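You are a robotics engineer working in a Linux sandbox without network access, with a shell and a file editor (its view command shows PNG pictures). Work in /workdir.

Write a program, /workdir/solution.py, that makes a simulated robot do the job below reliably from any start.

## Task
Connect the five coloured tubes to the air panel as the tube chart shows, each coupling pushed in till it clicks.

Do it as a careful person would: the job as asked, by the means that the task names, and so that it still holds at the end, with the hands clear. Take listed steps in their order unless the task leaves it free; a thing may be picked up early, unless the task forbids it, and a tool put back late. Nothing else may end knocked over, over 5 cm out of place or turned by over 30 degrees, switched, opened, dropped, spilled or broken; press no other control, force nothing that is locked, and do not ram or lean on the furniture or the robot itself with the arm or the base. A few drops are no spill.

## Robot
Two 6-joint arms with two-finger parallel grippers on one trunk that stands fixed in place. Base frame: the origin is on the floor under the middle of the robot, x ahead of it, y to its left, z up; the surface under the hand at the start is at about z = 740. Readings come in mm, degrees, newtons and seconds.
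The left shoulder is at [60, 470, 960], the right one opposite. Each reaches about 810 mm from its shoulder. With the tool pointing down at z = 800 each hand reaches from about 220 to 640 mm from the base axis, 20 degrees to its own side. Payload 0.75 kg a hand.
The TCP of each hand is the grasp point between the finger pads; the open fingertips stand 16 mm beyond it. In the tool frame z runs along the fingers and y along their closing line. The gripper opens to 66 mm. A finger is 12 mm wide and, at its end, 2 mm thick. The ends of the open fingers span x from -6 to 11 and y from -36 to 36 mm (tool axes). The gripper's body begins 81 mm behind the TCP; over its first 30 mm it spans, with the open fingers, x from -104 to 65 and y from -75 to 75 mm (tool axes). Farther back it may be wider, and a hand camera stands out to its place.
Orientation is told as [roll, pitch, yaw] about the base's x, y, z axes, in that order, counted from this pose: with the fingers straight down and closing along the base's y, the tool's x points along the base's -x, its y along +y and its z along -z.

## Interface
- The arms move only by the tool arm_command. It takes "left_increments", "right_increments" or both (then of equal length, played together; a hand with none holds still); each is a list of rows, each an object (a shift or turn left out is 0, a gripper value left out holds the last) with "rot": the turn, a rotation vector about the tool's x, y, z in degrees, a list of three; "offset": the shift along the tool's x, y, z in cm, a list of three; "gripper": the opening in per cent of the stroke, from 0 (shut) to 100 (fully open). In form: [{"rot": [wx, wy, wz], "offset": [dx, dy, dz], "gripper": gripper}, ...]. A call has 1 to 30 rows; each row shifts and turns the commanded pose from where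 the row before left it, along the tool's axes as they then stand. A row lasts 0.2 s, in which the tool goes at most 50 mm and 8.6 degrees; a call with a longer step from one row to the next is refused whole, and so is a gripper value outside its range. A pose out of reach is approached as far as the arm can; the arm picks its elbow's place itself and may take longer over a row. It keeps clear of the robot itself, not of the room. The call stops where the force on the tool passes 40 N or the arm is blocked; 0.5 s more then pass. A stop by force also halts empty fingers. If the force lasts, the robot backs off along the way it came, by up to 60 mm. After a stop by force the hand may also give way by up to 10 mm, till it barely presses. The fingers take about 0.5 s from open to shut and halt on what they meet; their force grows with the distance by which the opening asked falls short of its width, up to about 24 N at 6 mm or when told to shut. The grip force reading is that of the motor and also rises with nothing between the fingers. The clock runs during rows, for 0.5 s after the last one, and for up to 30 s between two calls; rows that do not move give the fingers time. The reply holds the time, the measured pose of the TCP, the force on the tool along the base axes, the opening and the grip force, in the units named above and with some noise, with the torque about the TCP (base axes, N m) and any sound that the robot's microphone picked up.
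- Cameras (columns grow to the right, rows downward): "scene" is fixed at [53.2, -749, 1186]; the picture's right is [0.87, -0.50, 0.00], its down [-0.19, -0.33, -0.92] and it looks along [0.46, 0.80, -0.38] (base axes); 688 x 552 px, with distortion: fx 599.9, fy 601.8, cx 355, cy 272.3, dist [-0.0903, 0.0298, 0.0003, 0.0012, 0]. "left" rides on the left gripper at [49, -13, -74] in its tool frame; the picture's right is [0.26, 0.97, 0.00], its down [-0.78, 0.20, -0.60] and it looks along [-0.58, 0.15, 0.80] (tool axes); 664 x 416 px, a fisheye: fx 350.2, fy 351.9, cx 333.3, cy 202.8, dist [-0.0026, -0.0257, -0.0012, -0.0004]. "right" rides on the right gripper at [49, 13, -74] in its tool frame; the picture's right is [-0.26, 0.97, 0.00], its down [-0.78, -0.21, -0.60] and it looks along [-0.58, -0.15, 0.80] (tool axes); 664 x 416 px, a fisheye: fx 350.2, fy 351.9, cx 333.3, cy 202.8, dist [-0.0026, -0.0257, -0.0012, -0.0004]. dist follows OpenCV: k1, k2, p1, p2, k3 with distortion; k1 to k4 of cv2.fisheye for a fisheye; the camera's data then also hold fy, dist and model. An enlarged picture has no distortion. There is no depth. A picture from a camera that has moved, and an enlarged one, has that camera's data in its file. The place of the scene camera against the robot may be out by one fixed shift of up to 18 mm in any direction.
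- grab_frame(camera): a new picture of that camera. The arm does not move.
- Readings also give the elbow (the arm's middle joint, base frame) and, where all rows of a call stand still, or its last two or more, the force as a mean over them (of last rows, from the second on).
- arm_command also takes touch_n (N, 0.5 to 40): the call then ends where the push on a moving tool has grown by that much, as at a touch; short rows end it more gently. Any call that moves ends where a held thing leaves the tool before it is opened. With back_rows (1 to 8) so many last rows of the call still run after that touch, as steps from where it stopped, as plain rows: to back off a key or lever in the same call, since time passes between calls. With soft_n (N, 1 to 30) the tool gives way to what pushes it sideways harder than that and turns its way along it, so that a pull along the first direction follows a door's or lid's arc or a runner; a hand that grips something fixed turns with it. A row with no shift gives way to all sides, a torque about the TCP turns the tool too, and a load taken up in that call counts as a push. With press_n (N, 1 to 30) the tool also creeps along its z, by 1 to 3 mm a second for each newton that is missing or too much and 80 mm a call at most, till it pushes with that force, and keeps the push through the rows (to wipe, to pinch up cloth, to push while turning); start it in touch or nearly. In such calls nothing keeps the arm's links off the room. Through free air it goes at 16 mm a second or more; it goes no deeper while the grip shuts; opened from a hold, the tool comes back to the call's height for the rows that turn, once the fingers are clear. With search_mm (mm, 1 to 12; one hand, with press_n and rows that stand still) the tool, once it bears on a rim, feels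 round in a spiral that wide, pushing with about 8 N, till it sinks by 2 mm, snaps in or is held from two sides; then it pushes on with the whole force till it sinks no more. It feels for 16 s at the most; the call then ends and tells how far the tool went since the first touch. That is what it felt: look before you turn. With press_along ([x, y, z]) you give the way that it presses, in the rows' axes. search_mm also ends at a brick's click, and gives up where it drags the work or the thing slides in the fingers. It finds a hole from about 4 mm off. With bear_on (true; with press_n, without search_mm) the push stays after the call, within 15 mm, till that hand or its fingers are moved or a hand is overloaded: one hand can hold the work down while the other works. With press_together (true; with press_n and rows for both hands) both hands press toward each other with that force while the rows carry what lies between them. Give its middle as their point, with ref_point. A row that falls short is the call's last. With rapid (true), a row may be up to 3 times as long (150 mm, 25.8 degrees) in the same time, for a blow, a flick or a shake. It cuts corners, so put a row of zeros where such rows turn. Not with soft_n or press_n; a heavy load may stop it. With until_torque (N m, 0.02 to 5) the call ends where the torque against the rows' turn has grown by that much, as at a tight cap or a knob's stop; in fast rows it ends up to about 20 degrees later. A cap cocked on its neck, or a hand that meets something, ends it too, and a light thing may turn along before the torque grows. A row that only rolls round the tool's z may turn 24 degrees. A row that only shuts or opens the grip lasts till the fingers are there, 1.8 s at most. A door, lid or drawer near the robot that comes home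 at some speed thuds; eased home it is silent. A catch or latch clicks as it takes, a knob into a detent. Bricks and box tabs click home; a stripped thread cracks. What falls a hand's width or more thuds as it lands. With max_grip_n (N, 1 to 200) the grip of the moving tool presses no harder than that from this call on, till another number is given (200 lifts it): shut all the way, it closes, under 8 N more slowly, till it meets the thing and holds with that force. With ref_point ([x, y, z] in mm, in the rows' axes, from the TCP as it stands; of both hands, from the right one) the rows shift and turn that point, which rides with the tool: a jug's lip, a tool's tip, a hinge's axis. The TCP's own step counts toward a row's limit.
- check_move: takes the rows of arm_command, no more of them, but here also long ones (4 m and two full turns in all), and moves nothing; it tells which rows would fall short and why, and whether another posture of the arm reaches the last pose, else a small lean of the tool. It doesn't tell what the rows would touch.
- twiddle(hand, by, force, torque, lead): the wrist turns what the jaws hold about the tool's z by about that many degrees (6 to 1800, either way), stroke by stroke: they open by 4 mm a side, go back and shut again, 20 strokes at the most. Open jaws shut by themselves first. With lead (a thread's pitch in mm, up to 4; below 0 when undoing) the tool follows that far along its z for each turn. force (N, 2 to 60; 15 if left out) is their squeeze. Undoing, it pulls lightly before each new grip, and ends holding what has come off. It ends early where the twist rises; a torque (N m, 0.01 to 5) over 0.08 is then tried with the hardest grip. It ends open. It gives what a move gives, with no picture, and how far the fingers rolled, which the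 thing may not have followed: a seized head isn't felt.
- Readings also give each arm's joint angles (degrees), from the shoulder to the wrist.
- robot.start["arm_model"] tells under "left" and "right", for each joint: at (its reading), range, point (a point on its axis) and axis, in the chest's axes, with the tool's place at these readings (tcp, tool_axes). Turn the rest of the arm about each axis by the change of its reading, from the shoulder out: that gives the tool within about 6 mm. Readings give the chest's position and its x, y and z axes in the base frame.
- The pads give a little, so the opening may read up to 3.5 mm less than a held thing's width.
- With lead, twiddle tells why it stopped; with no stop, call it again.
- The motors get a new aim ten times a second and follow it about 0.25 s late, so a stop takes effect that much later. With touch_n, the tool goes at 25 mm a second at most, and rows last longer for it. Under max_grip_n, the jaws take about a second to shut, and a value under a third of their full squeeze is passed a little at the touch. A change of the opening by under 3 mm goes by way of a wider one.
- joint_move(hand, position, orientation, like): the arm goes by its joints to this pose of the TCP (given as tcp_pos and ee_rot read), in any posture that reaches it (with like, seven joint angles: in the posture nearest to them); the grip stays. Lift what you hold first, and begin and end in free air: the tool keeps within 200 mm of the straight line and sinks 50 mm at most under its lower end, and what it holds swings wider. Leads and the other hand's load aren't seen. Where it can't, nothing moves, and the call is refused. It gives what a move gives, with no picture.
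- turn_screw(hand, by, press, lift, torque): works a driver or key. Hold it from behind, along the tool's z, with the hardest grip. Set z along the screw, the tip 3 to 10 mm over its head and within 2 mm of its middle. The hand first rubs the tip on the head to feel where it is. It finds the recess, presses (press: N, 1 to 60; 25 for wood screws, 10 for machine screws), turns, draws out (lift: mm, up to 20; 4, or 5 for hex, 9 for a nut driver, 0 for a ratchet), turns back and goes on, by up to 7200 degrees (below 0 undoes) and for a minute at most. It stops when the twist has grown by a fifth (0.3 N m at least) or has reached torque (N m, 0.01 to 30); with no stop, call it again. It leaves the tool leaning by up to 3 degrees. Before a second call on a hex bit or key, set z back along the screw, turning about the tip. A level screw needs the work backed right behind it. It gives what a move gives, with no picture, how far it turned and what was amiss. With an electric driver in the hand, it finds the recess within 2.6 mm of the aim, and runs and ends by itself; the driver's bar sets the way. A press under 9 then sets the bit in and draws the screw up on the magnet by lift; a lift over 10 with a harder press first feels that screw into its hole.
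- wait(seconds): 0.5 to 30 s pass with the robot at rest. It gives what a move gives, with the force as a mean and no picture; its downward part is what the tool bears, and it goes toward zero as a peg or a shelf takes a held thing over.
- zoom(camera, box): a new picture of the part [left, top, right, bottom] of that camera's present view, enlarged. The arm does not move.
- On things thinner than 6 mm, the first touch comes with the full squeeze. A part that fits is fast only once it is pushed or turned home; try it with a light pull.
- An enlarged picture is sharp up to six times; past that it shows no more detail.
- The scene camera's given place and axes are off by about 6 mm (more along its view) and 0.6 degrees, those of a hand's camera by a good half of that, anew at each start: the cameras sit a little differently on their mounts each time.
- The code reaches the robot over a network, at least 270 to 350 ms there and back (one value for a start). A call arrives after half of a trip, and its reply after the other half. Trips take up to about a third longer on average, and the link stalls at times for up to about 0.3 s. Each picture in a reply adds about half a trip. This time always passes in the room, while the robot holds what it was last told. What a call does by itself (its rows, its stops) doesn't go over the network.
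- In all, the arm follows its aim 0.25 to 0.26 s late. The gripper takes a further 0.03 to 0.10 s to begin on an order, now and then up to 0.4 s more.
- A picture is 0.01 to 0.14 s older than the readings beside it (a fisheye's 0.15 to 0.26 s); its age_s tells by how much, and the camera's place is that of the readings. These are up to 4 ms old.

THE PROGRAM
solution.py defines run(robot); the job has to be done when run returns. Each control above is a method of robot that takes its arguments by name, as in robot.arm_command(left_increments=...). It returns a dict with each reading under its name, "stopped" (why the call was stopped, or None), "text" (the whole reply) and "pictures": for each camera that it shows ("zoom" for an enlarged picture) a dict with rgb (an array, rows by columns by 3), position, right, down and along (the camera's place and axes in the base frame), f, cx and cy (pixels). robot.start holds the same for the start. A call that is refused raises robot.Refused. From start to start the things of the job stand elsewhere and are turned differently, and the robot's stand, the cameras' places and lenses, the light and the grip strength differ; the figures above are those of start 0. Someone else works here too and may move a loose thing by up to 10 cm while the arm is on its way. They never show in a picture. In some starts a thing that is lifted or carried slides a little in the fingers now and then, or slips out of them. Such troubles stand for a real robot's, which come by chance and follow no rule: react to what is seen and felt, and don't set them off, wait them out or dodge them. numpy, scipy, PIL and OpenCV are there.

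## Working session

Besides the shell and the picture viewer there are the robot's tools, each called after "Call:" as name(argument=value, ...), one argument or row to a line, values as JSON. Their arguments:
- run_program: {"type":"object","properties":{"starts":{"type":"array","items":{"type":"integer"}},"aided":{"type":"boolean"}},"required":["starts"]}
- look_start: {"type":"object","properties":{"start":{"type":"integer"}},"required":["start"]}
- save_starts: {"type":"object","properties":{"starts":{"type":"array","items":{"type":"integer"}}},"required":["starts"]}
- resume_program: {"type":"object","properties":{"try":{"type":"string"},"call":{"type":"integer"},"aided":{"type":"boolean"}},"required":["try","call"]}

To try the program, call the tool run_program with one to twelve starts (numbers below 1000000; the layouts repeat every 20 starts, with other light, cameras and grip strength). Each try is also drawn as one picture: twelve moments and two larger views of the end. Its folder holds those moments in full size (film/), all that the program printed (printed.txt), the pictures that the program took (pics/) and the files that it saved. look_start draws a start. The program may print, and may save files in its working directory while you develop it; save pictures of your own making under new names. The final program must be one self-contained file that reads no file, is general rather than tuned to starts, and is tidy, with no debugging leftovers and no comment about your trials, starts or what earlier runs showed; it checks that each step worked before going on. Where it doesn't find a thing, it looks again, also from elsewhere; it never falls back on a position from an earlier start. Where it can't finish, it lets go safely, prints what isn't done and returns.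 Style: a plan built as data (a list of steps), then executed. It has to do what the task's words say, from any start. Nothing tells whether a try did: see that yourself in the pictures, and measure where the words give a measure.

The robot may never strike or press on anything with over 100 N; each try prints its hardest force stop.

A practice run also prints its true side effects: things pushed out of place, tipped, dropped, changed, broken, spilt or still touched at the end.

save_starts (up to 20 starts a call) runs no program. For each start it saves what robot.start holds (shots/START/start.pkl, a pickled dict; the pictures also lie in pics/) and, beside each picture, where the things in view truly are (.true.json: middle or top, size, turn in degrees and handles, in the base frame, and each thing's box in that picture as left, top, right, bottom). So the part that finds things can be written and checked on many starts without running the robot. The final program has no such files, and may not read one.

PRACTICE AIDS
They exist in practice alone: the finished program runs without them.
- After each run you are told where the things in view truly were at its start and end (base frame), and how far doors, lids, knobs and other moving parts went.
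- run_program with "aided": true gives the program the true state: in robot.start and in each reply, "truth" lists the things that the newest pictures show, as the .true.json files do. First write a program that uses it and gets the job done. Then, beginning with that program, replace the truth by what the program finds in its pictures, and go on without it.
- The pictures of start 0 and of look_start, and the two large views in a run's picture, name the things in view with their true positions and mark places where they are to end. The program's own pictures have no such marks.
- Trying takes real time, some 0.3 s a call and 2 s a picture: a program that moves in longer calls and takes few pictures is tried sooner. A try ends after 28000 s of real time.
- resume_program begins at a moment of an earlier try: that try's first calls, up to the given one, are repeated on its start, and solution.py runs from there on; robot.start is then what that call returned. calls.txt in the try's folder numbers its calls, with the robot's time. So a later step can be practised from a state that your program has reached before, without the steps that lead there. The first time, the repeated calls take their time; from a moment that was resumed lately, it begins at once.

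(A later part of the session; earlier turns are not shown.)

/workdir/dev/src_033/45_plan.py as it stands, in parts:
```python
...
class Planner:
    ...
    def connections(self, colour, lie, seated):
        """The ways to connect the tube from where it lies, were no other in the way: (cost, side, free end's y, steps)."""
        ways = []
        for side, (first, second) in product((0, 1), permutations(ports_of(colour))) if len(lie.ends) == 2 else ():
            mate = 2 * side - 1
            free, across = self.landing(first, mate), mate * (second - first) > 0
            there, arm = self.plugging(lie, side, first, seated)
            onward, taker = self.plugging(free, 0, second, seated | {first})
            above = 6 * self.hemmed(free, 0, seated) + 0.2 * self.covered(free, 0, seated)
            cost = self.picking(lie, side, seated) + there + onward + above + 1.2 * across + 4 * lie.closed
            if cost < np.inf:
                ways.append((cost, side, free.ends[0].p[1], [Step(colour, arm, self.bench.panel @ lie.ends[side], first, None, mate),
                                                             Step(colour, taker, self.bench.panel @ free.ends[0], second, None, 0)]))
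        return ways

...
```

```bash
cd /workdir && sed -i 's/above = 6 \* self.hemmed(free, 0, seated) + 0.2 \* self.covered(free, 0, seated)/above = 6 * self.hemmed(free, 0, seated) + 2.5 * self.covered(free, 0, seated)/' src/45_plan.py && grep -n "above = " src/45_plan.py && python3 dev/t24.py
```

```text
188:        above = 2.5 * self.covered(lie, side, seated) + 2 * self.hemmed(lie, side, seated) + 0.2 * self.covered(lie, side - 1, seated)
200:            above = 6 * self.hemmed(free, 0, seated) + 2.5 * self.covered(free, 0, seated)
0 4.0s cost 10.1 n 477: bluL0> bluL2 yelL1> yelL3 blaR@-520< greL@-20> greR7< greR4 redR8> redR5 blaR9> blaR6
1 6.8s cost 11.9 n 2528: bluL@320< greL@100< greR@-520< yelR@100< yelL1> yelL3 bluL2< bluL0 redR@-380< blaR6> blaR9 greR7< greR4 redR8> redR5
2 3.8s cost 10.8 n 570: blaR@-520< bluL0> bluL2 yelR@0> yelL1> yelL3 greL@-20> greR7< greR4 blaR6> blaR9 redR8> redR5
3 3.1s cost 10.0 n 199: bluL0> bluL2 blaR@-520> yelR@20> yelL1> yelL3 greL@-20> greR7< greR4 blaR6> blaR9 redR8> redR5
4 4.1s cost 9.4 n 597: bluL0> bluL2 yelL1> yelL3 redR@-380> blaR@-240< greL4> greR7 blaR6> blaR9 redR8> redR5
5 4.0s cost 9.7 n 442: yelR@-520< blaR6> blaR9 greR7< greR4 bluL@400< redR5< redR8 yelR3< yelL1 bluL2< bluL0
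6 10.3s cost 11.9 n 4450: blaL@40< blaR@-340< bluL0> bluL2 yelL1> yelL3 redR@-520> greL4> greR7 blaR6> blaR9 redR8> redR5
7 14.8s cost 11.9 n 4450: yelR@-520< redR@-380< blaR6> blaR9 greL@60> greR7< greR4 redR5< redR8
8 6.2s cost 11.2 n 1532: redR@-520> bluL0> bluL2 blaR@-300> yelR@20> yelL1> yelL3 greL@-20> greR4> greR7 blaR6> blaR9 redR8> redR5
9 3.2s cost 10.5 n 237: bluL0> bluL2 blaR@-520> yelR@20> yelL1> yelL3 greL@-20> greR7< greR4 blaR6> blaR9 redR8> redR5
10 6.1s cost 11.3 n 815: bluL0> bluL2 blaR@-520< yelR@20> yelL1> yelL3 greL@-20> greR4> greR7 redR8> redR5 blaR9> blaR6
11 4.2s cost 9.5 n 579: bluL0> bluL2 blaR@-520< yelL1> yelL3 greL4> greR7 redR8> redR5 blaR9> blaR6
12 4.7s cost 8.9 n 130: bluL0> bluL2 blaR@-520< yelR@-60> yelL1> yelL3 greL4> greR7 blaR6> blaR9 redR8> redR5
13 4.2s cost 10.3 n 246: blaR@-520< bluL0> bluL2 yelR@-20> yelL1> yelL3 greL@-40> greR7< greR4 blaR6> blaR9 redR8> redR5
14 3.6s cost 9.5 n 205: bluL0> bluL2 blaR@-520< yelR@-40< yelL1> yelL3 greL4> greR7 blaR6> blaR9 redR8> redR5
15 6.9s cost 10.7 n 1368: bluL0> bluL2 yelR@20< yelL1> yelL3 blaR@-520< greL4> greR7 blaR6> blaR9 redR8> redR5
16 7.7s cost 10.5 n 1650: blaR@-520< yelR@-40< bluL0> bluL2 yelL1> yelL3 greL4> greR7 redR8> redR5 blaR9> blaR6
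17 7.2s cost 11.5 n 1267: bluL0> bluL2 redR@-520< blaR@-280> yelR@20> yelL1> yelL3 greL@-20> greR4> greR7 blaR6> blaR9 redR8> redR5
18 5.6s cost 10.4 n 1335: bluR@-520< greL@100> yelR@240< blaR6> blaR9 greR7< greR4 redR5< redR8 yelR3< yelL1 bluR2< bluL0
19 6.8s cost 10.2 n 986: bluL2< bluL0 blaR@-520< yelR@-60> yelL1> yelL3 greL4> greR7 redR8> redR5 blaR9> blaR6
```

```bash
cd /workdir && cat dev/rec.py; for k in 22 23 24 25; do echo "--- exp$k"; cat dev/exp$k.py; done; grep -h "TUG" -A3 runs/02[0-9]_*/dbg.txt runs/032*/dbg.txt | grep -E "TUG|width" | cut -c1-140 | head -50
```

```text
import pickle, time, traceback
DBG = open("dbg.txt", "w")
np.set_printoptions(precision=1, suppress=True, linewidth=220)
NOTES = []
def dbg(*a):
    print(f"[{REC.n if REC else 0}]", *[f"{v:.2f}" if isinstance(v, (float, np.floating)) else v for v in a], file=DBG, flush=True)
def note(tag, picture=None, **kw):
    d = dict(tag=tag, n=REC.n, truth=REC.truth, **kw)
    if picture is not None:
        d.update(data={**picture.data, "rgb": cv2.imencode(".png", np.asarray(picture.data["rgb"]))[1]}, pose=tuple(picture.pose), hidden=np.packbits(picture.hidden),
                 tool=tuple(picture.tool) if hasattr(picture, "tool") else None, call=picture.call)
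    NOTES.append(d)
REC = None
class Recorder:
    def __init__(self, robot):
        global REC
        REC = self; self.robot = robot; self.start = robot.start; self.Refused = robot.Refused; self.n = 0; self.truth = robot.start.get("truth"); self.t0 = time.time()
    def __getattr__(self, name):
        f = getattr(self.robot, name)
        def call(**kw):
            r = f(**kw); self.n += 1
            if r.get("truth"): self.truth = r["truth"]
            extra = [l for l in r["text"].split("\n") if not l.startswith(("left", "right", "chest", "t:", "taken", "stops so far")) and "of its own" not in l]
            if extra: dbg("   TEXT", extra)
            return r
        return call
def truth(colour):
    out = []
    for t in REC.truth or []:
        if t["name"] == colour + " coupling":
            a, b = np.radians(t["yaw"] + 90), np.radians(t["tilt"]); d = np.array([np.cos(a) * np.sin(b), np.sin(a) * np.sin(b), np.cos(b)])
            out.append((np.array(t["centre"]), d))
    return out
_init = Picture.__init__
def _keep(self, data):
    _init(self, data); self.data = data; self.call = REC.n if REC else 0
Picture.__init__ = _keep
PUSH = []
def dbg_err(job, colour, pose):
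    T = truth(colour)
    if not T: return ("-",)
    c, d = min(T, key=lambda t: np.linalg.norm(t[0] - pose.p)); a = pose.R[:, 0]
    return pose.p - c, round(math.degrees(math.acos(min(1, abs(a @ d))))), "pitch", round(math.degrees(math.asin(a[2]))), "head", round(math.degrees(heading(a)))
def dbg_ends(job, colour, found):
    out = []
    for e in found:
        T = truth(colour); d = min([np.linalg.norm(t[0] - e.place) for t in T] or [-1])
        out.append(f"{job.bench.panel.local(e.place).round()} {math.degrees(heading(e.axis)):.0f}d s{e.score:.2f} e{d:.0f}")
    if out: dbg("    see", colour, "; ".join(out))
def dbg_seated(job, arm, colour, port, held):
    pass
def finish(job=None):
    dbg("real time", time.time() - REC.t0, "cpu", time.process_time(), "seated", job and job.bench and sorted(job.bench.seated))
    if job and job.bench: pickle.dump(tuple(job.bench.panel), open("panel.pkl", "wb"))
    pickle.dump(NOTES, open("notes.pkl", "wb"))
--- exp22

_push, _nudge, _with = Plugging.push, Arm.nudge, Plugging.withstands
COUNT = [0]
def push(self, friction):
    COUNT[0] += 1
    mode = {1: "deaf", 4: "weak", 7: "deaf", 9: "weak"}.get(COUNT[0])
    dbg("MODE", COUNT[0], mode)
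    if mode == "deaf":
        Arm.nudge = lambda arm, twist: _nudge(arm, twist) and ""
    if mode == "weak":
        Plugging.withstands = lambda self, pulls: True
        res = Plugging.resistance
        Plugging.resistance = property(lambda s: 99 if s.depth > 8.6 else res.fget(s))
    try:
        return _push(self, friction)
    finally:
        Arm.nudge, Plugging.withstands = _nudge, _with
        if mode == "weak": Plugging.resistance = res
Plugging.push = push
--- exp23

_perform = Job.perform
def perform(self, step):
    if not self.open_ports("yellow") or self.efforts["yellow"] > 7:
        raise KeyboardInterrupt
    _perform(self, step)
Job.perform = perform
_run = run
def run(robot):
    try:
        _run(robot)
    except KeyboardInterrupt:
        pass
--- exp24

def where(job, colour, tag):
    job.robot.grab_frame(camera="scene")
    T = truth(colour); arm = job.holding.arm
    T.sort(key=lambda t: np.linalg.norm(t[0] - arm.pose.p))
    mid = [t["centre"] for t in REC.truth if t["name"] == colour + " tube"]
    if len(T) == 2:
        dbg("W", tag, "held z", round(T[0][0][2]), "free", (T[1][0] - T[0][0])[:2].round(), "z", round(T[1][0][2]), "axis", (T[1][1] * 10).round(), "mid", mid and (mid[0] - T[0][0]).round())
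    else:
        dbg("W", tag, len(T))
_carry = Job.carry
def carry(self, step, target):
    if not step.mate: return _carry(self, step, target)
    arm, panel = step.arm, self.bench.panel
    arm.back_off(45)
    x, y, _ = panel.local(arm.pose.p)
    top = Pose(panel.at([np.clip(x, -110, -60), y, 0]), arm.pose.R)
    arm.go(top.at_height(HANGING_Z), target.at_height(HANGING_Z))
    dbg("W mate", step.mate, step.colour, step.port)
    for k in range(3): where(self, step.colour, "top")
    for z in range(1010, int(target.p[2]), -20):
        arm.go(target.at_height(z), step=15); where(self, step.colour, z)
    arm.go(target); where(self, step.colour, "end")
    raise KeyboardInterrupt
Job.carry = carry
_run = run
def run(robot):
    try:
        _run(robot)
    except KeyboardInterrupt:
        pass
--- exp25

RNG = np.random.default_rng()
def where(job, step, tag):
    arm = step.arm
    picture = arm.look()
    T = truth(step.colour)
    if len(T) < 2:
        job.robot.grab_frame(camera="scene"); T = truth(step.colour)
    T.sort(key=lambda t: np.linalg.norm(t[0] - arm.pose.p))
    if len(T) == 2:
        d = (T[1][0] - T[0][0]); a = T[1][1] * np.sign(T[1][1][0])
        dbg("W", tag, step.colour, step.port, step.mate, round(d[0]), round(d[1] * step.mate), round(T[1][0][2]), round(step.mate * math.degrees(heading(a))))
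    else:
        dbg("W", tag, step.colour, step.port, step.mate, "unseen")
    note("landing", picture, colour=step.colour, port=step.port, mate=step.mate, panel=tuple(job.bench.panel), seated=job.bench.seated, variant=tag)
_carry = Job.carry
def carry(self, step, target):
    if not step.mate or step.port is None: return _carry(self, step, target)
    arm, panel = step.arm, self.bench.panel
    _carry(self, step, target); where(self, step, "first")
    left = step.mate * self.bench.left
    for k in range(12):
        v = k % 4
        far = target.shifted(arm.side * self.bench.left * RNG.uniform(60, 220) - 30 * X)
        arm.go(target.at_height(HANGING_Z), far.at_height(HANGING_Z))
        out = target.shifted(left * (0 if v == 0 else 50))
        arm.go(out.at_height(HANGING_Z), out.at_height(STANDING_Z))
        path = {0: [], 1: [], 2: [out.at_height(870), target.at_height(825)], 3: [target.at_height(900)]}[v]
        arm.go(*path, target, step=15)
        where(self, step, f"v{v}")
Job.carry = carry
[430] TUG 0.64 (array([-159. , -487.9,   18.6]), array([-34.4, -61. ,   0. ]))
[435]   width 4.50 squeeze 32.60
[174] TUG 43.72 (array([-148.1,  143.7,   19.1]), array([-49., -50.,   0.]))
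[179]   width 9.40 squeeze 32.90
[263] TUG inf None
[269] TUG inf None
[129] TUG -0.93 (array([-150. ,   37.2,   19.5]), array([-35.3, -60.4,   0. ]))
[134]   width 3.60 squeeze 32.50
[412] TUG 1.66 (array([-178.7,  -53. ,   19.6]), array([18.8, 67.4,  0. ]))
[417]   width 5.20 squeeze 31.80
```

```bash
cd /workdir && ls && ls src dev | head -120 && wc -l src/*.py solution.py && diff -r src dev/src_033
```

```text
dbg.txt
dev
pics
runs
shots
solution.py
src
start0
v
dev:
base.py
build.sh
cam.py
coarse.pkl
exp1.py
exp2.py
exp20.py
exp21.py
exp22.py
exp23.py
exp24.py
exp25.py
exp3.py
exp_head.py
final_024.py
final_030.py
final_033.py
hist.py
kin.py
layouts.pkl
mk.sh
off.py
panel.py
pp.py
push1.py
push2.py
rec.py
scenecal.pkl
sheet.py
src_013
src_015
src_017
src_022
src_024
src_030
src_033
t1.py
t10.py
t11.py
t12.py
t13.py
t14.py
t15.py
t16.py
t17.py
t2.py
t20.py
t21.py
t22.py
t23.py
t24.py
t25.py
t26.py
t27.py
t28.py
t3.py
t30.py
t31.py
t32.py
t33.py
t34.py
t35.py
t36.py
t37.py
t4.py
t5.py
t6.py
t7.py
t8.py
t9.py
track.pkl

src:
00_head.py
10_picture.py
20_panel.py
30_coupling.py
40_arm.py
45_plan.py
50_job.py
   173 src/00_head.py
   133 src/10_picture.py
   143 src/20_panel.py
   239 src/30_coupling.py
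   300 src/40_arm.py
   280 src/45_plan.py
   520 src/50_job.py
  1752 solution.py
  3540 total
diff -r src/45_plan.py dev/src_033/45_plan.py
200c200
<             above = 6 * self.hemmed(free, 0, seated) + 2.5 * self.covered(free, 0, seated)
---
>             above = 6 * self.hemmed(free, 0, seated) + 0.2 * self.covered(free, 0, seated)
```

```bash
cd /workdir && cat src/45_plan.py && cat dev/t24.py && cat dev/build.sh
```

```text
# ---------------------------------------------------------------- postures and the plan

class Bench:
    """What stands fixed on the table, and the postures that the hands can take among it."""

    LEANS, LOOSE_LEANS, ROLLS = range(12, 37, 4), range(-16, 37, 6), range(-30, 31, 3)
    GRIP_AT = -3.5

    def __init__(self, arms, panel):
        self.arms, self.panel, self.seated = arms, panel, frozenset()
        self.inward, self.left = panel.R.T[:2]
        self.room = {1: 2 * PANEL_HALF, -1: 2 * PANEL_HALF}
        across = np.linspace(-PANEL_HALF, PANEL_HALF, 60)
        self.casing = np.vstack([lattice([0], across, np.linspace(8, PANEL_HEIGHT, 6)),
                                 lattice([25], across, [PANEL_HEIGHT]), lattice([50, 75, PANEL_DEPTH], across, [92]),
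                                 lattice(np.arange(10, PANEL_DEPTH, 10), across[[0, -1]], np.linspace(8, PANEL_HEIGHT, 6))])

    def at_port(self, port):
        """The pose of a coupling that is seated in the port."""
        return self.panel @ Pose(port_place(port) + X * (SEATED - TIP), np.eye(3))

    def cost(self, arm, tool, opening, seated):
        """How awkward that pose of the hand is; infinite if it is out of reach or would collide."""
        cost = arm.chain.strain(tool)
        if cost == np.inf or tool.R[2, 2] > -0.7 or self.inward @ tool.R[:, 0] > 0.3:
            return np.inf
        hand = self.panel.inverse() @ tool
        hard, soft = intrusion(hand.local(self.casing), opening).max(), -np.inf
        for port in seated:
            depths = intrusion(hand.local(port_place(port) - np.arange(4, 80, 8)[:, None] * X), opening)
            hard, soft = max(hard, depths[:4].max() + BODY_RADIUS - 2), max(soft, depths[4:].max() + 3)
        return np.inf if hard > 0 else cost + 2 * ramp(hard, -4, 0) + 3 * ramp(soft, 0, 16)

    def grasp(self, arm, frame, lean, seated, at=GRIP_AT):
        """The best pose in which to close on the frame's x axis, with that lean: (cost, pose)."""
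        choices = []
        tips = lattice(FINGER[0, 1:3], (-NARROW / 2, NARROW / 2), FINGER[:1, 0])
        for roll in (0, -5, 5, -10, 10):
            R = frame.R @ tool_axes(lean, roll)
            tool = Pose(frame.at(X * at) - R @ PAD, R)
            sunk = max(0, TABLE_Z + 0.7 - tool.at(tips)[:, 2].min())
            tool = tool.shifted(R[:, 2] * sunk / min(R[2, 2], -0.1))
            choices.append((self.cost(arm, tool, NARROW, seated) + (roll / 7) ** 2, tool))
            if choices[0][0] < 0.5:
                break
        return cheapest(choices)

    def loose_grasps(self, arm, frame, seated):
        """Grasps that only serve to move a thing, from either side: (cost, pose)."""
        sides = (frame, frame @ Pose(np.zeros(3), turn(Z * math.pi)))
        grasps = [(self.grasp(arm, side, lean, seated), lean) for side in sides for lean in self.LOOSE_LEANS]
        return [(cost + ((lean - 20) / 20) ** 2, tool) for (cost, tool), lean in grasps]

    def hold(self, arm, frame, held, seated):
        """The best roll about the coupling's axis for holding it at the frame: (cost, the frame so rolled)."""
        choices = []
        for roll in self.ROLLS:
            rolled = frame @ Pose(np.zeros(3), turn(X * math.radians(roll)))
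            tool = rolled @ held.inverse()
            cost = self.cost(arm, tool, 2 * BODY_RADIUS, seated) + arm.chain.strain(tool.shifted(-40 * frame.R[:, 0]))
            choices.append((cost + (roll / 22) ** 2, rolled))
        return cheapest(choices)

    def nominal(self, lean):
        """How a coupling is meant to sit in the fingers."""
        axis = X @ tool_axes(lean)
        return in_fingers(PAD + 2 * Z - self.GRIP_AT * axis, axis)

    def plugging(self, arm, port, seated):
        """The cost of each lean with which that arm can plug into the port."""
        return self.plugging_beside(arm, port, seated & {port - 1, port + 1})

    @cache
    def plugging_beside(self, arm, port, neighbours):
        costs = {lean: self.hold(arm, self.at_port(port), self.nominal(lean), neighbours)[0] for lean in self.LEANS}
        return {lean: cost + ((lean - 24) / 12) ** 2 for lean, cost in costs.items() if cost < np.inf}


# One move of a coupling: to a port, or else to a spot (y) on the table. mate: the side on which
# the tube's other end comes down, 1 for left and -1 for right; 0 if that end is plugged in.
Step = namedtuple("Step", "colour arm end port spot mate")


class Lie:
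    """How a tube lies.

    ends: its loose couplings from left to right (panel frame); doubts: an extra cost for picking each;
    lies_on: the colours that it crosses over; been_at: the spots where it was laid down before."""

    def __init__(self, ends, doubts=(0, 0), lies_on=(), been_at=()):
        self.ends, self.doubts, self.lies_on, self.been_at = ends, doubts, lies_on, been_at
        a, d = ends[0], ends[-1]
        b, c = (end.at(X * (0.32 * np.linalg.norm(a.p - d.p) - 240)) for end in (a, d))
        t = np.linspace(0, 1, 60)[:, None]
        self.points = (1 - t) ** 3 * a.p + 3 * t * (1 - t) * ((1 - t) * b + t * c) + t ** 3 * d.p
        self.span = (self.points[:, 1].min(), self.points[:, 1].max())
        self.closed = len(ends) == 2 and np.linalg.norm(a.p - d.p) < 0.4 * U_WIDTH

    def distance(self, place):
        """How far the place is from the tube, as seen from above."""
        return np.linalg.norm((self.points - place)[:, :2], axis=1).min()

    def fences(self, place, margin):
        """Whether the tube bars the way from that place out from the panel."""
        return np.any((self.points[:, 0] < place[0] + margin) & (np.abs(self.points[:, 1] - place[1]) < margin))


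class Planner:
    """Finds the cheapest list of steps; one pick costs 1.

    A connected tube arches over the table, and a hand that reaches under it may tear it out.
    So loose tubes are laid aside first where need be, and a free end comes down only where no
    arch is above it: if need be on the far side of the first port, to be carried across.
    Of two tubes that cross, the upper is taken first. One whose ends meet is first laid open,
    as they may be hooked together. Each time that a tube is laid aside, doing so again costs more."""

    SPOT_X, SPOTS = -95.0, np.arange(-520.0, 521, 20)
    # The stretch that a tube sweeps as it is laid down, from its middle: on the hand's side and the other.
    SWEEP = (77.0, 93.0)

    def __init__(self, bench):
        self.bench = bench
        self.laid = [Lie([along([self.SPOT_X, y + side * U_WIDTH / 2, BODY_RADIUS], X) for side in (1, -1)]) for y in self.SPOTS]
        self.connected = {colour: Lie([bench.panel.inverse() @ bench.at_port(port) for port in ports_of(colour)]) for colour in CHART}

    @cache
    def landing(self, port, mate):
        """How the free end comes to lie when the other is plugged into the port."""
        return Lie([along([-85, port_place(port)[1] + mate * LANDING, BODY_RADIUS], level(mate * math.radians(40)))])

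    @cache
    def grasping(self, arm, lie, side):
        return {lean: self.bench.grasp(arm, self.bench.panel @ lie.ends[side], lean, ())[0] for lean in Bench.LEANS}

    @cache
    def moving(self, arm, lie, side):
        return cheapest(self.bench.loose_grasps(arm, self.bench.panel @ lie.ends[side], ()))[0] / 6

    @cache
    def lowering(self, arm, port):
        return arm.chain.strain(Pose(self.bench.at_port(port).at(-STANDOFF * X), self.bench.panel.R @ tool_axes(24)).at_height(STANDING_Z))

    @cache
    def plugging(self, lie, side, port, seated):
        """The cost of the better arm's postures from that end to the port, and that arm."""
        return cheapest(((cost + self.grasping(arm, lie, side)[lean] + (self.lowering(arm, port) if len(lie.ends) == 2 else 0)) / 6, arm)
                        for arm in self.bench.arms for lean, cost in self.bench.plugging(arm, port, seated).items())

    def arches(self, seated):
        return [arch for colour, arch in self.connected.items() if seated.issuperset(ports_of(colour))]

    @cache
    def covered(self, lie, side, seated):
        """Whether that end lies within an arch, from 0 to 1."""
        x, y, _ = lie.ends[side].p
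        return max((ramp(max(arch.span[0] - y, y - arch.span[1]), 50, 25) for arch in self.arches(seated)), default=0) * ramp(x, -200, -180)

    @cache
    def hemmed(self, lie, side, seated):
        """Whether an arch passes right over that end, from 0 to 1."""
        return max((ramp(arch.distance(lie.ends[side].p), 48, 25) for arch in self.arches(seated)), default=0)

    @cache
    def crowded(self, lie, side, other):
        return ramp(other.distance(lie.ends[side].p), 34, 14)

    def swept(self, spots, side):
        return spots - self.SWEEP[1 - side], spots + self.SWEEP[side]

    def has_room(self, spots, side):
        low, high = self.swept(spots, side)
        return (low > 55 - self.bench.room[-1]) & (high < self.bench.room[1] - 55)

    @cache
    def overlap(self, side, span):
        low, high = self.swept(self.SPOTS, side)
        return ramp(np.maximum(span[0] - high, low - span[1]), 10, -45)

    @cache
    def laying(self, arm, side, seated):
        """The cost of each spot for that arm, but for the loose tubes."""
        reach = np.array([min(self.grasping(arm, lie, side).values()) for lie in self.laid])
        return reach / 6 + sum(5 * self.overlap(side, arch.span) for arch in self.arches(seated))

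    @cache
    def picking(self, lie, side, seated):
        above = 2.5 * self.covered(lie, side, seated) + 2 * self.hemmed(lie, side, seated) + 0.2 * self.covered(lie, side - 1, seated)
        return 1 + lie.doubts[side] + above

    @cache
    def connections(self, colour, lie, seated):
        """The ways to connect the tube from where it lies, were no other in the way: (cost, side, free end's y, steps)."""
        ways = []
        for side, (first, second) in product((0, 1), permutations(ports_of(colour))) if len(lie.ends) == 2 else ():
            mate = 2 * side - 1
            free, across = self.landing(first, mate), mate * (second - first) > 0
            there, arm = self.plugging(lie, side, first, seated)
            onward, taker = self.plugging(free, 0, second, seated | {first})
            above = 6 * self.hemmed(free, 0, seated) + 2.5 * self.covered(free, 0, seated)
            cost = self.picking(lie, side, seated) + there + onward + above + 1.2 * across + 4 * lie.closed
            if cost < np.inf:
                ways.append((cost, side, free.ends[0].p[1], [Step(colour, arm, self.bench.panel @ lie.ends[side], first, None, mate),
                                                             Step(colour, taker, self.bench.panel @ free.ends[0], second, None, 0)]))
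        return ways

    @cache
    def from_spots(self, colour, seated):
        return np.array([cheapest(self.connections(colour, lie, seated))[0] for lie in self.laid])

    @cache
    def outlook(self, colour, lie, seated):
        """The least that the tube can still cost."""
        moved = min(self.picking(lie, side, seated) for side in range(len(lie.ends))) + self.from_spots(colour, seated).min()
        return min(cheapest(self.connections(colour, lie, seated))[0], moved, 12)

    def options(self, colour, lies, seated):
        """What can be done with that tube next: (cost, steps, how it then lies or None once it is connected)."""
        lie, others = lies[colour], [other for name, other in lies.items() if name != colour]
        buried = 2.5 * sum(colour in other.lies_on for other in others) * (lie not in self.laid)
        crowded = [buried + 0.4 * sum(self.crowded(lie, side, other) for other in others) for side in range(len(lie.ends))]
        for cost, side, y, steps in self.connections(colour, lie, seated):
            in_the_way = sum(ramp(max(other.span[0] - y, y - other.span[1]), 45, 15) for other in others)
            yield cost + crowded[side] + 1.3 * in_the_way, steps, None
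        moves, costs = list(product(range(len(lie.ends)), self.bench.arms)), []
        again = sum(0.3 + 2 * ramp(np.abs(self.SPOTS - spot), 70, 30) for spot in lie.been_at)
        for side, arm in moves:
            spots = self.laying(arm, side, seated) + sum(1.2 * self.overlap(side, other.span) for other in others)
            spots = np.where(self.has_room(self.SPOTS, side) & (spots < 2), spots, np.inf)
            costs.append(self.picking(lie, side, seated) + crowded[side] + self.moving(arm, lie, side) + spots + again)
        costs = np.array(costs)
        worth = costs.min(0) + self.from_spots(colour, seated) - np.abs(self.SPOTS) / 5000
        for stretch in np.array_split(np.arange(len(self.SPOTS)), 7):
            k = stretch[worth[stretch].argmin()]
            if worth[k] < np.inf:
                side, arm = moves[costs[:, k].argmin()]
                step = Step(colour, arm, self.bench.panel @ lie.ends[side], None, self.SPOTS[k], 2 * side - 1)
                yield costs[:, k].min(), [step], self.laid[k]

    def plan(self, lies):
        """The steps that connect these wholly loose tubes, or as many of them as can be (A* search)."""
        ticket, seen, best = count(), set(), (len(lies), [])
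        queue = [(0.0, next(ticket), 0.0, [], lies, self.bench.seated)]
        while queue and best[0] and len(seen) < 6000:
            _, _, cost, steps, left, seated = heapq.heappop(queue)
            if tuple(left.items()) in seen:
                continue
            seen.add(tuple(left.items()))
            if len(left) < best[0]:
                best = (len(left), steps)
                if not left: dbg("    plan", best[0], cost, len(seen))  # DEV
            for colour in left:
                for extra, more, lie in self.options(colour, left, seated):
                    after = {**left, colour: lie} if lie else {name: other for name, other in left.items() if name != colour}
                    taken = seated if lie else seated.union(ports_of(colour))
                    promise = cost + extra + 1.1 * sum(self.outlook(*item, taken) for item in after.items())
                    heapq.heappush(queue, (promise, next(ticket), cost + extra, steps + more, after, taken))
        return best[1]

    def finish(self, colour, lie):
        """The step that plugs in the loose end of a tube whose other end is seated."""
        port, = set(ports_of(colour)) - self.bench.seated
        end = self.bench.panel @ lie.ends[0]
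        arm = self.plugging(lie, 0, port, self.bench.seated)[1]
        return [Step(colour, arm or max(self.bench.arms, key=lambda arm: arm.side * end.p[1]), end, port, None, 0)]

    def pull(self, colour, arm, coupling, hold, length):
        """The best shift for a hand that holds a tube that far from its coupling, to bring this into the open: (cost, shift)."""
        panel, arches, choices = self.bench.panel, self.arches(self.bench.seated), []
        coupling, hold = panel.local([coupling, hold])
        tethers = [port_place(port) - (SEATED + TIP) * X for port in self.bench.seated.intersection(ports_of(colour))]
        for way in (70 * level(angle) for angle in np.radians(range(75, 286, 15))):
            fenced = any(arch.fences(hold + share * way, 14) for arch in arches for share in (0, 0.5, 1))
            taut = any(np.linalg.norm(hold + way - tether) > 0.9 * (TUBE_LENGTH - length) for tether in tethers)
            x, y, _ = hold + way
            if not (fenced or taut) and x > -245 and 110 - self.bench.room[-1] < y < self.bench.room[1] - 110:
                hemmed = max((ramp(arch.distance(coupling + 0.6 * way), 45, 0) for arch in arches), default=0)
                strain = arm.chain.strain(Pose(panel.at(hold + way), DOWN))
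                choices.append((4 * hemmed + strain + ramp(x, -190, -245) - way @ unit(hold - coupling) / 70, panel.R @ way))
        return cheapest(choices)
exec(open('dev/off.py').read())
import time
LOG=[]
def dbg(*a): LOG.append(a)
class R: pass
L=pickle.load(open('dev/layouts.pkl','rb'))
for S in map(int,sys.argv[1:] or range(20)):
    s=pickle.load(open(f'shots/{S}/start.pkl','rb')); r=R(); r.start=s
    arms=[Arm(r,h) for h in SIDES]; panel=Pose(*L[S]['panel']).shifted(10*X); b=Bench(arms,panel); b.room={1:590,-1:680}
    lies={}
    for c,ends in L[S]['ends'].items():
        E=[panel.inverse()@along(p,d*np.sign(d[0])) for p,d in ends]; left=np.cross(Z,sum(e.R[:,0] for e in E))
        lies[c]=Lie(sorted(E,key=lambda e:-e.at(-60*X)@left))
    t=time.time(); P=Planner(b); steps=P.plan(lies)
    print(S,f"{time.time()-t:.1f}s cost {LOG[-1][2]:.1f} n {LOG[-1][3]}:",' '.join(f"{s.colour[:3]}{s.arm.hand[0].upper()}"+(f"{s.port}" if s.port is not None else f"@{s.spot:.0f}")+{0:"",1:"<",-1:">"}[s.mate] for s in steps))
#!/bin/bash
cd /workdir
if [ "$1" = final ]; then cat src/[0-5]*.py | grep -v '# DEV$' > solution.py; else cat src/[0-4]*.py dev/rec.py src/5*.py > solution.py; fi
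python3 -c "import ast;ast.parse(open('solution.py').read())" && wc -l solution.py
```

```bash
cd /workdir && cat src/50_job.py | head -270
```

```text
# ---------------------------------------------------------------- the job

class Job:
    """The steps of the job, with what is known so far about the panel and the tubes."""

    # Views of the panel's end on the arm's own side: how far along it, how high above the ports, distance, lean.
    END_VIEWS = [(170, 105, 170, 35), (120, 110, 190, 35), (230, 100, 190, 30), (260, 60, 200, 30), (60, 90, 210, 35), (180, 130, 150, 35)]
    # Views for calibration: y toward the arm's own side, distance, lean, roll, yaw.
    PANEL_VIEWS = [(90, 200, 10, 0, 0), (200, 110, 5, -15, 10), (150, 125, 30, 5, 30),
                   (60, 100, 28, 22, -5), (10, 170, 20, 5, 30), (170, 150, 15, 15, -30)]
    # Views of the table (panel frame): x, y, height, lean.
    TABLE_VIEWS = [(-215, y, 290, -14) if k % 2 else (-190, y, 290, 0) for k, y in enumerate(range(-420, 421, 140))]
    MORE_VIEWS = ([(-120, y, 180, 8) for y in np.arange(-520, 521, 130)]
                  + [(-260, y, 260, -5) for y in np.arange(-480, 481, 240)])

    def __init__(self, robot):
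        self.robot = robot
        self.arms = [Arm(robot, hand) for hand in SIDES]
        self.calibration = self.bench = self.planner = self.holding = None
        self.ends = {colour: [] for colour in CHART}
        self.last_seen = {colour: 0.0 for colour in CHART}
        self.laid_aside = {colour: [] for colour in CHART}
        self.troubles, self.efforts, self.crossed = [], Counter(), set()
        self.inspected = False

    def use(self, arm):
        """Get the other arm out of this one's way."""
        for other in self.arms:
            if other is not arm:
                other.park()
        return arm

    def nearer_arm(self, y):
        working = [arm for arm in self.arms if not arm.parked and y * arm.side > -30]
        return self.use(working[0] if working else max(self.arms, key=lambda arm: y * arm.side))

    def open_ports(self, colour):
        return [port for port in ports_of(colour) if not self.bench or port not in self.bench.seated]

    def trouble(self, kind, place):
        """How often that kind of thing has gone wrong at that place."""
        return sum(kind == other and np.linalg.norm((place - where)[:2]) < 15 for other, where in self.troubles)

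    # ------------------------------------------------ finding the panel

    def overviews(self):
        yield Picture(self.robot.start["pictures"]["scene"])
        for arm in self.arms:
            arm.park()
        yield Picture(self.robot.grab_frame(camera="scene")["pictures"]["scene"])
        for x, arm in product((330.0, 250.0, 410.0), self.arms):
            self.use(arm).over(Pose(np.array([x, arm.side * 60, 1050]), tool_axes(5)), CLEAR_Z, STROKE)
            yield arm.look()

    def view_panel(self, arm, panel, across, above, distance, lean, roll=0, yaw=0):
        """A picture of the panel's front, aimed between the open fingers at a point above the ports."""
        for _ in range(30):
            R = panel.R @ turn(Z * math.radians(-arm.side * yaw)) @ tool_axes(lean, -arm.side * roll)
            tool = Pose(panel.at([0, across, PORT_HEIGHT + above]) + distance * R @ unit(arm.mount.p), R)
            if arm.chain.strain(tool) < np.inf:
                break
            if np.linalg.norm(tool.p - arm.chain.hand * R[:, 2] - arm.chain.shoulder) > 500:
                across += 10 * arm.side
            else:
                lean = max(0, lean - 3)
        self.use(arm).go(tool, opening=STROKE)
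        return arm.look()

    def first_fix(self, arm, panel):
        """An arm's first picture with a fix on the panel. The end of the row, seen twice, tells which port is which."""
        def fix_from(shift):
            picture.pose = start.shifted(shift)
            return fix_on_panel(picture, panel, picture.tool.p + shift, 12, 3, 22)

        shifts, evidence = lattice((0, -25, 25), (0, -PORT_PITCH / 2, PORT_PITCH / 2), [0]) @ panel.R.T, 0
        for across, *view in self.END_VIEWS:
            picture = self.view_panel(arm, panel.shifted(-shifts[0] * [1, 0, 0]), arm.side * across, *view)
            note("cal", picture, panel=tuple(panel), width=arm.width)  # DEV
            start = picture.pose
            fix = max(filter(None, map(fix_from, shifts)), key=lambda fix: fix.rings, default=None)
            dbg("first", arm.hand, fix and (fix.pivot - picture.tool.p, fix[3:]))  # DEV
            if fix and fix.rings > 50 and (len(shifts) > 1 or np.linalg.norm(fix.pivot - picture.tool.p - shifts[0]) < 20):
                picture.pose, shifts = fix.pose, [fix.pivot - picture.tool.p]
                evidence = evidence + miscounts(picture, panel)
                second, best = np.sort(evidence)[-2:]
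                fix = best - second > 1.5 and fix_from(shifts[0] + MISCOUNTS[evidence.argmax()] * PORT_PITCH * panel.R[:, 1])
                dbg("INDEX", MISCOUNTS[evidence.argmax()], best - second, fix and (fix.pivot - picture.tool.p, fix[3:]))  # DEV
                if fix:
                    return picture, fix
        return None, None

    def find_panel(self):
        for overview in self.overviews():
            score, panel = spot_panel(overview)
            dbg("panel", score, panel.p)  # DEV
            if score > 8:
                picture, fix = self.first_fix(self.nearer_arm(panel.p[1]), panel)
                if fix:
                    amiss = (picture.tool.p - fix.pivot) * [1, 1, 0]
                    self.calibration = Calibration(self.arms, panel.shifted(amiss - np.clip(amiss / 2, -8, 8)))
                    return
        raise Setback("the panel was not found")

    def calibrate(self, hand):
        """Learn how far that arm and its camera are from their readings."""
        arm, calibration, good = self.arms[list(SIDES).index(hand)], self.calibration, 0
        picture, fix = self.first_fix(arm, calibration.panel)
        views = self.PANEL_VIEWS + [(y + 40, 140, *angles) for y, _, *angles in self.PANEL_VIEWS]
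        for y, *view in views if fix else ():
            if fix and fix.marks > 100:
                good += calibration.add(arm, picture.q, fix)
                dbg(hand, fix.pivot - picture.tool.p, fix[3:], good)  # DEV
            if good > len(self.PANEL_VIEWS):
                break
            picture = self.view_panel(arm, calibration.panel, np.clip(arm.side * y - calibration.panel.p[1], -190, 190), 0, *view)
            fix = fix_on_panel(picture, calibration.panel, picture.tool.p, *((5, 2, 12) if good else (12, 3, 26)))
        dbg("CAL", hand, good, np.degrees(arm.errors[:8]), arm.errors[8:11], calibration.panel.p, math.degrees(heading(calibration.panel.R[:, 0])))  # DEV
        if good < 3:
            raise Setback(f"the {hand} camera could not make out the panel")

    # ------------------------------------------------ finding the tubes

    def notice(self, picture, colours):
        """Bring what is known of these tubes' loose ends up to date with the picture."""
        around = lattice((-25, 0, 25), (-25, 0, 25), [0])

        def in_view(end):
            points = end.place + around
            return in_plain_view(picture, points).all() and np.isfinite(sample(picture.colours["dark"], picture.project(points))).all()

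        def is_seated(end, colour):
            sight = unit(end.place - picture.pose.p)
            places = [self.bench.at_port(port).at(-X * back) for port in self.bench.seated & set(ports_of(colour)) for back in (0, 15, 30)]
            return any(np.linalg.norm(np.cross(place - end.place, sight)) < 9 for place in places)

        for colour in colours:
            found = [end for end in spot_couplings(picture, colour, self.bench.panel) if end.score > 0.5 and not is_seated(end, colour)]
            self.ends[colour] = distinct(found + [end for end in self.ends[colour] if end.score > 0.8 or not in_view(end)])
            dbg_ends(self, colour, found)  # DEV
        note("notice", picture, colours=list(colours), ends={c: [tuple(e) for e in self.ends[c]] for c in colours}, panel=tuple(self.bench.panel))  # DEV

    def view_table(self, view, colours):
        *place, lean = view
        target = self.bench.panel @ Pose(np.array(place, float), tool_axes(lean))
        arm = self.nearer_arm(target.p[1])
        arm.over(target, CLEAR_Z, STROKE)
        picture = arm.look()
        self.notice(picture, colours)
        self.crossed |= crossings(picture, self.bench.panel)
        if arm.side * place[1] > 380 and place[2] > 250:
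            self.bench.room[arm.side] = bare_stretch(picture, self.bench.panel, arm.side) or self.bench.room[arm.side]
            dbg("  room", self.bench.room)  # DEV

    def survey(self):
        """A first look over the whole table."""
        self.bench = Bench(self.arms, self.calibration.panel)
        self.planner = Planner(self.bench)
        for view in self.TABLE_VIEWS:
            self.view_table(view, CHART)
        for colour, ends in self.ends.items():
            self.last_seen[colour] = float(np.mean([self.bench.panel.local(end.place)[1] for end in ends[:2]] or 0))

    def find(self, colour, colours):
        """How the tube lies: it is looked for where it was last seen, then farther afield. None if it is not found."""
        wanted, y = len(self.open_ports(colour)), self.last_seen[colour]
        views = [(-185, y, 260, 0)] + sorted(self.TABLE_VIEWS + self.MORE_VIEWS, key=lambda view: abs(view[1] - y))
        for number, view in enumerate(views + [None]):
            ends = [end for end in self.ends[colour] if self.trouble("sight", end.place) + self.trouble("tug", end.place) < 3]
            ends = [end for end in ends if np.linalg.norm(end.place - ends[0].place) < 270][:wanted]
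            if (len(ends) == wanted and ends[-1].score > (0.72 if number < 3 else 0.5)) or (ends and number >= 6) or not view:
                break
            self.view_table(view, colours)
        if not ends:
            print(f"{colour} tube: no loose end was found")
            self.efforts[colour] += 4
            return None
        left = np.cross(Z, sum(end.axis for end in ends))
        ends.sort(key=lambda end: -(end.place - 60 * end.axis) @ left)
        doubts = [self.trouble("grasp", end.place) + self.trouble("sight", end.place) + max(0, 0.85 - end.score) for end in ends]
        lies_on = [lower for upper, lower in self.crossed if upper == colour]
        been_at, mates = [step.spot for step in self.laid_aside[colour]], [step.mate for step in self.laid_aside[colour]]
        lie = Lie([self.bench.panel.inverse() @ along(end.place, end.axis) for end in ends], doubts, lies_on, been_at)
        if lie.closed:
            # Hooked ends only part when the upper one is lifted, so the two take turns.
            lie.doubts = [doubt + 3 * mates.count(mate) for doubt, mate in zip(doubts, (-1, 1))]
        self.last_seen[colour] = float(np.mean([end.p[1] for end in lie.ends]))
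        return lie

    # ------------------------------------------------ working through the tubes

    def next_steps(self, colours):
        """A plan from how the tubes lie now; one that is plugged in at one end comes first."""
        for colour in colours:
            lie = len(self.open_ports(colour)) == 1 and self.find(colour, [colour])
            if lie:
                return self.planner.finish(colour, lie)
        side = next((arm.side for arm in self.arms if not arm.parked), 1)
        loose = sorted((colour for colour in colours if len(self.open_ports(colour)) == 2), key=lambda colour: -side * self.last_seen[colour])
        lies = {colour: self.find(colour, loose) for colour in loose}
        steps = self.planner.plan({colour: lie for colour, lie in lies.items() if lie})
        dbg("PLAN", [f"{a[:3]}/{b[:3]}" for a, b in self.crossed if a in loose and b in loose], " ".join(f"{s.colour[:3]}{s.arm.hand[0].upper()}" + (f"{s.port}" if s.port is not None else f"@{s.spot:.0f}") + {0: "", 1: "<", -1: ">"}[s.mate] for s in steps))  # DEV
        if not steps:
            self.efforts.update({colour: 4 for colour in lies if lies[colour]})
        return steps

    def connect_tubes(self, patience):
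        """Carry out the first step of a fresh plan, again and again, as each may disturb other tubes.

        A tube is left alone once it has taken that many efforts in all."""
        while colours := [colour for colour in CHART if self.open_ports(colour) and self.efforts[colour] < patience]:
            steps = []
            try:
                steps = self.next_steps(colours)
                for step in steps[:1]:
                    self.efforts[step.colour] += 1
                    self.perform(step)
            except (Setback, ValueError) as setback:
                print(f"{steps[0].colour} tube: {setback}" if steps else setback)
                dbg("SETBACK", setback, "" if isinstance(setback, Setback) else traceback.format_exc())  # DEV
                if not steps:
                    self.efforts.update(colours)
                self.let_go()
            self.ends = {colour: [] for colour in CHART}

    def perform(self, step):
        dbg("MOVE", step.colour, step.arm.hand, self.bench.panel.local(step.end.p), round(math.degrees(heading(step.end.R[:, 0]))), "port", step.port, "spot", step.spot, "mate", step.mate)  # DEV
        if step.port is None and abs(step.spot) > 380:
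            self.view_table((-190, step.spot, 290, 0), [])
            if not self.planner.has_room(step.spot, int(step.mate > 0)):
                raise Setback("there is no room to lay it aside")
        self.use(step.arm)
        self.inspected = False
        if self.trouble("grasp", step.end.p) + self.trouble("sight", step.end.p) // 2 > self.trouble("tug", step.end.p):
            self.tug(step)
        elif step.port is None:
            self.lay_aside(step)
        else:
            self.plug(step)

    # ------------------------------------------------ picking up and laying down

    def grasps(self, step, frame, offsets=(0,)):
        """The grasps of the coupling at the frame that suit the step: (cost, pose)."""
        bench, arm, grasps = self.bench, step.arm, []
        leans = {lean: ((lean - 20) / 20) ** 2 for lean in bench.LOOSE_LEANS} if step.port is None else bench.plugging(arm, step.port, bench.seated)
        for (lean, onward), offset in product(leans.items(), offsets):
            cost, tool = bench.grasp(arm, frame, lean, bench.seated, bench.GRIP_AT + offset)
            grasps.append((cost + onward + abs(offset) / 5, tool))
        if cheapest(grasps)[0] == np.inf and step.port is None:
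            grasps = bench.loose_grasps(arm, frame, bench.seated)
        if cheapest(grasps)[0] == np.inf:
            self.troubles.append(("grasp", step.end.p))
            raise Setback("the hand has no room at the coupling")
        return [grasp for grasp in grasps if grasp[0] < np.inf]

    def examine(self, step):
        """Look at the coupling from two sides. Gives its pose and the pictures."""
        colour, arm, frame = step.colour, step.arm, step.end
        tool = cheapest(self.grasps(step, frame))[1]
        aside = 60 * np.sign(tool.local(arm.chain.shoulder)[1])
        arm.over(Pose(tool.at([8, aside, -120]), tool.R), CLEAR_Z - 20, STROKE)
        first = arm.look(frame.p, 190)
        self.ends[colour] = []
        self.notice(first, [colour])
        end = cheapest((np.linalg.norm(end.place - frame.p) - 40 * end.score, end) for end in self.ends[colour]
                       if np.linalg.norm(end.place - frame.p) < 42 and end.axis @ frame.R[:, 0] > 0.7)[1]
        if end:
            tool = cheapest(self.grasps(step, along(end.place, end.axis)))[1]
            rise = max(0.0, frame.p[2] - end.place[2], 0.7 * np.linalg.norm(frame.p - end.place) - 5)
```

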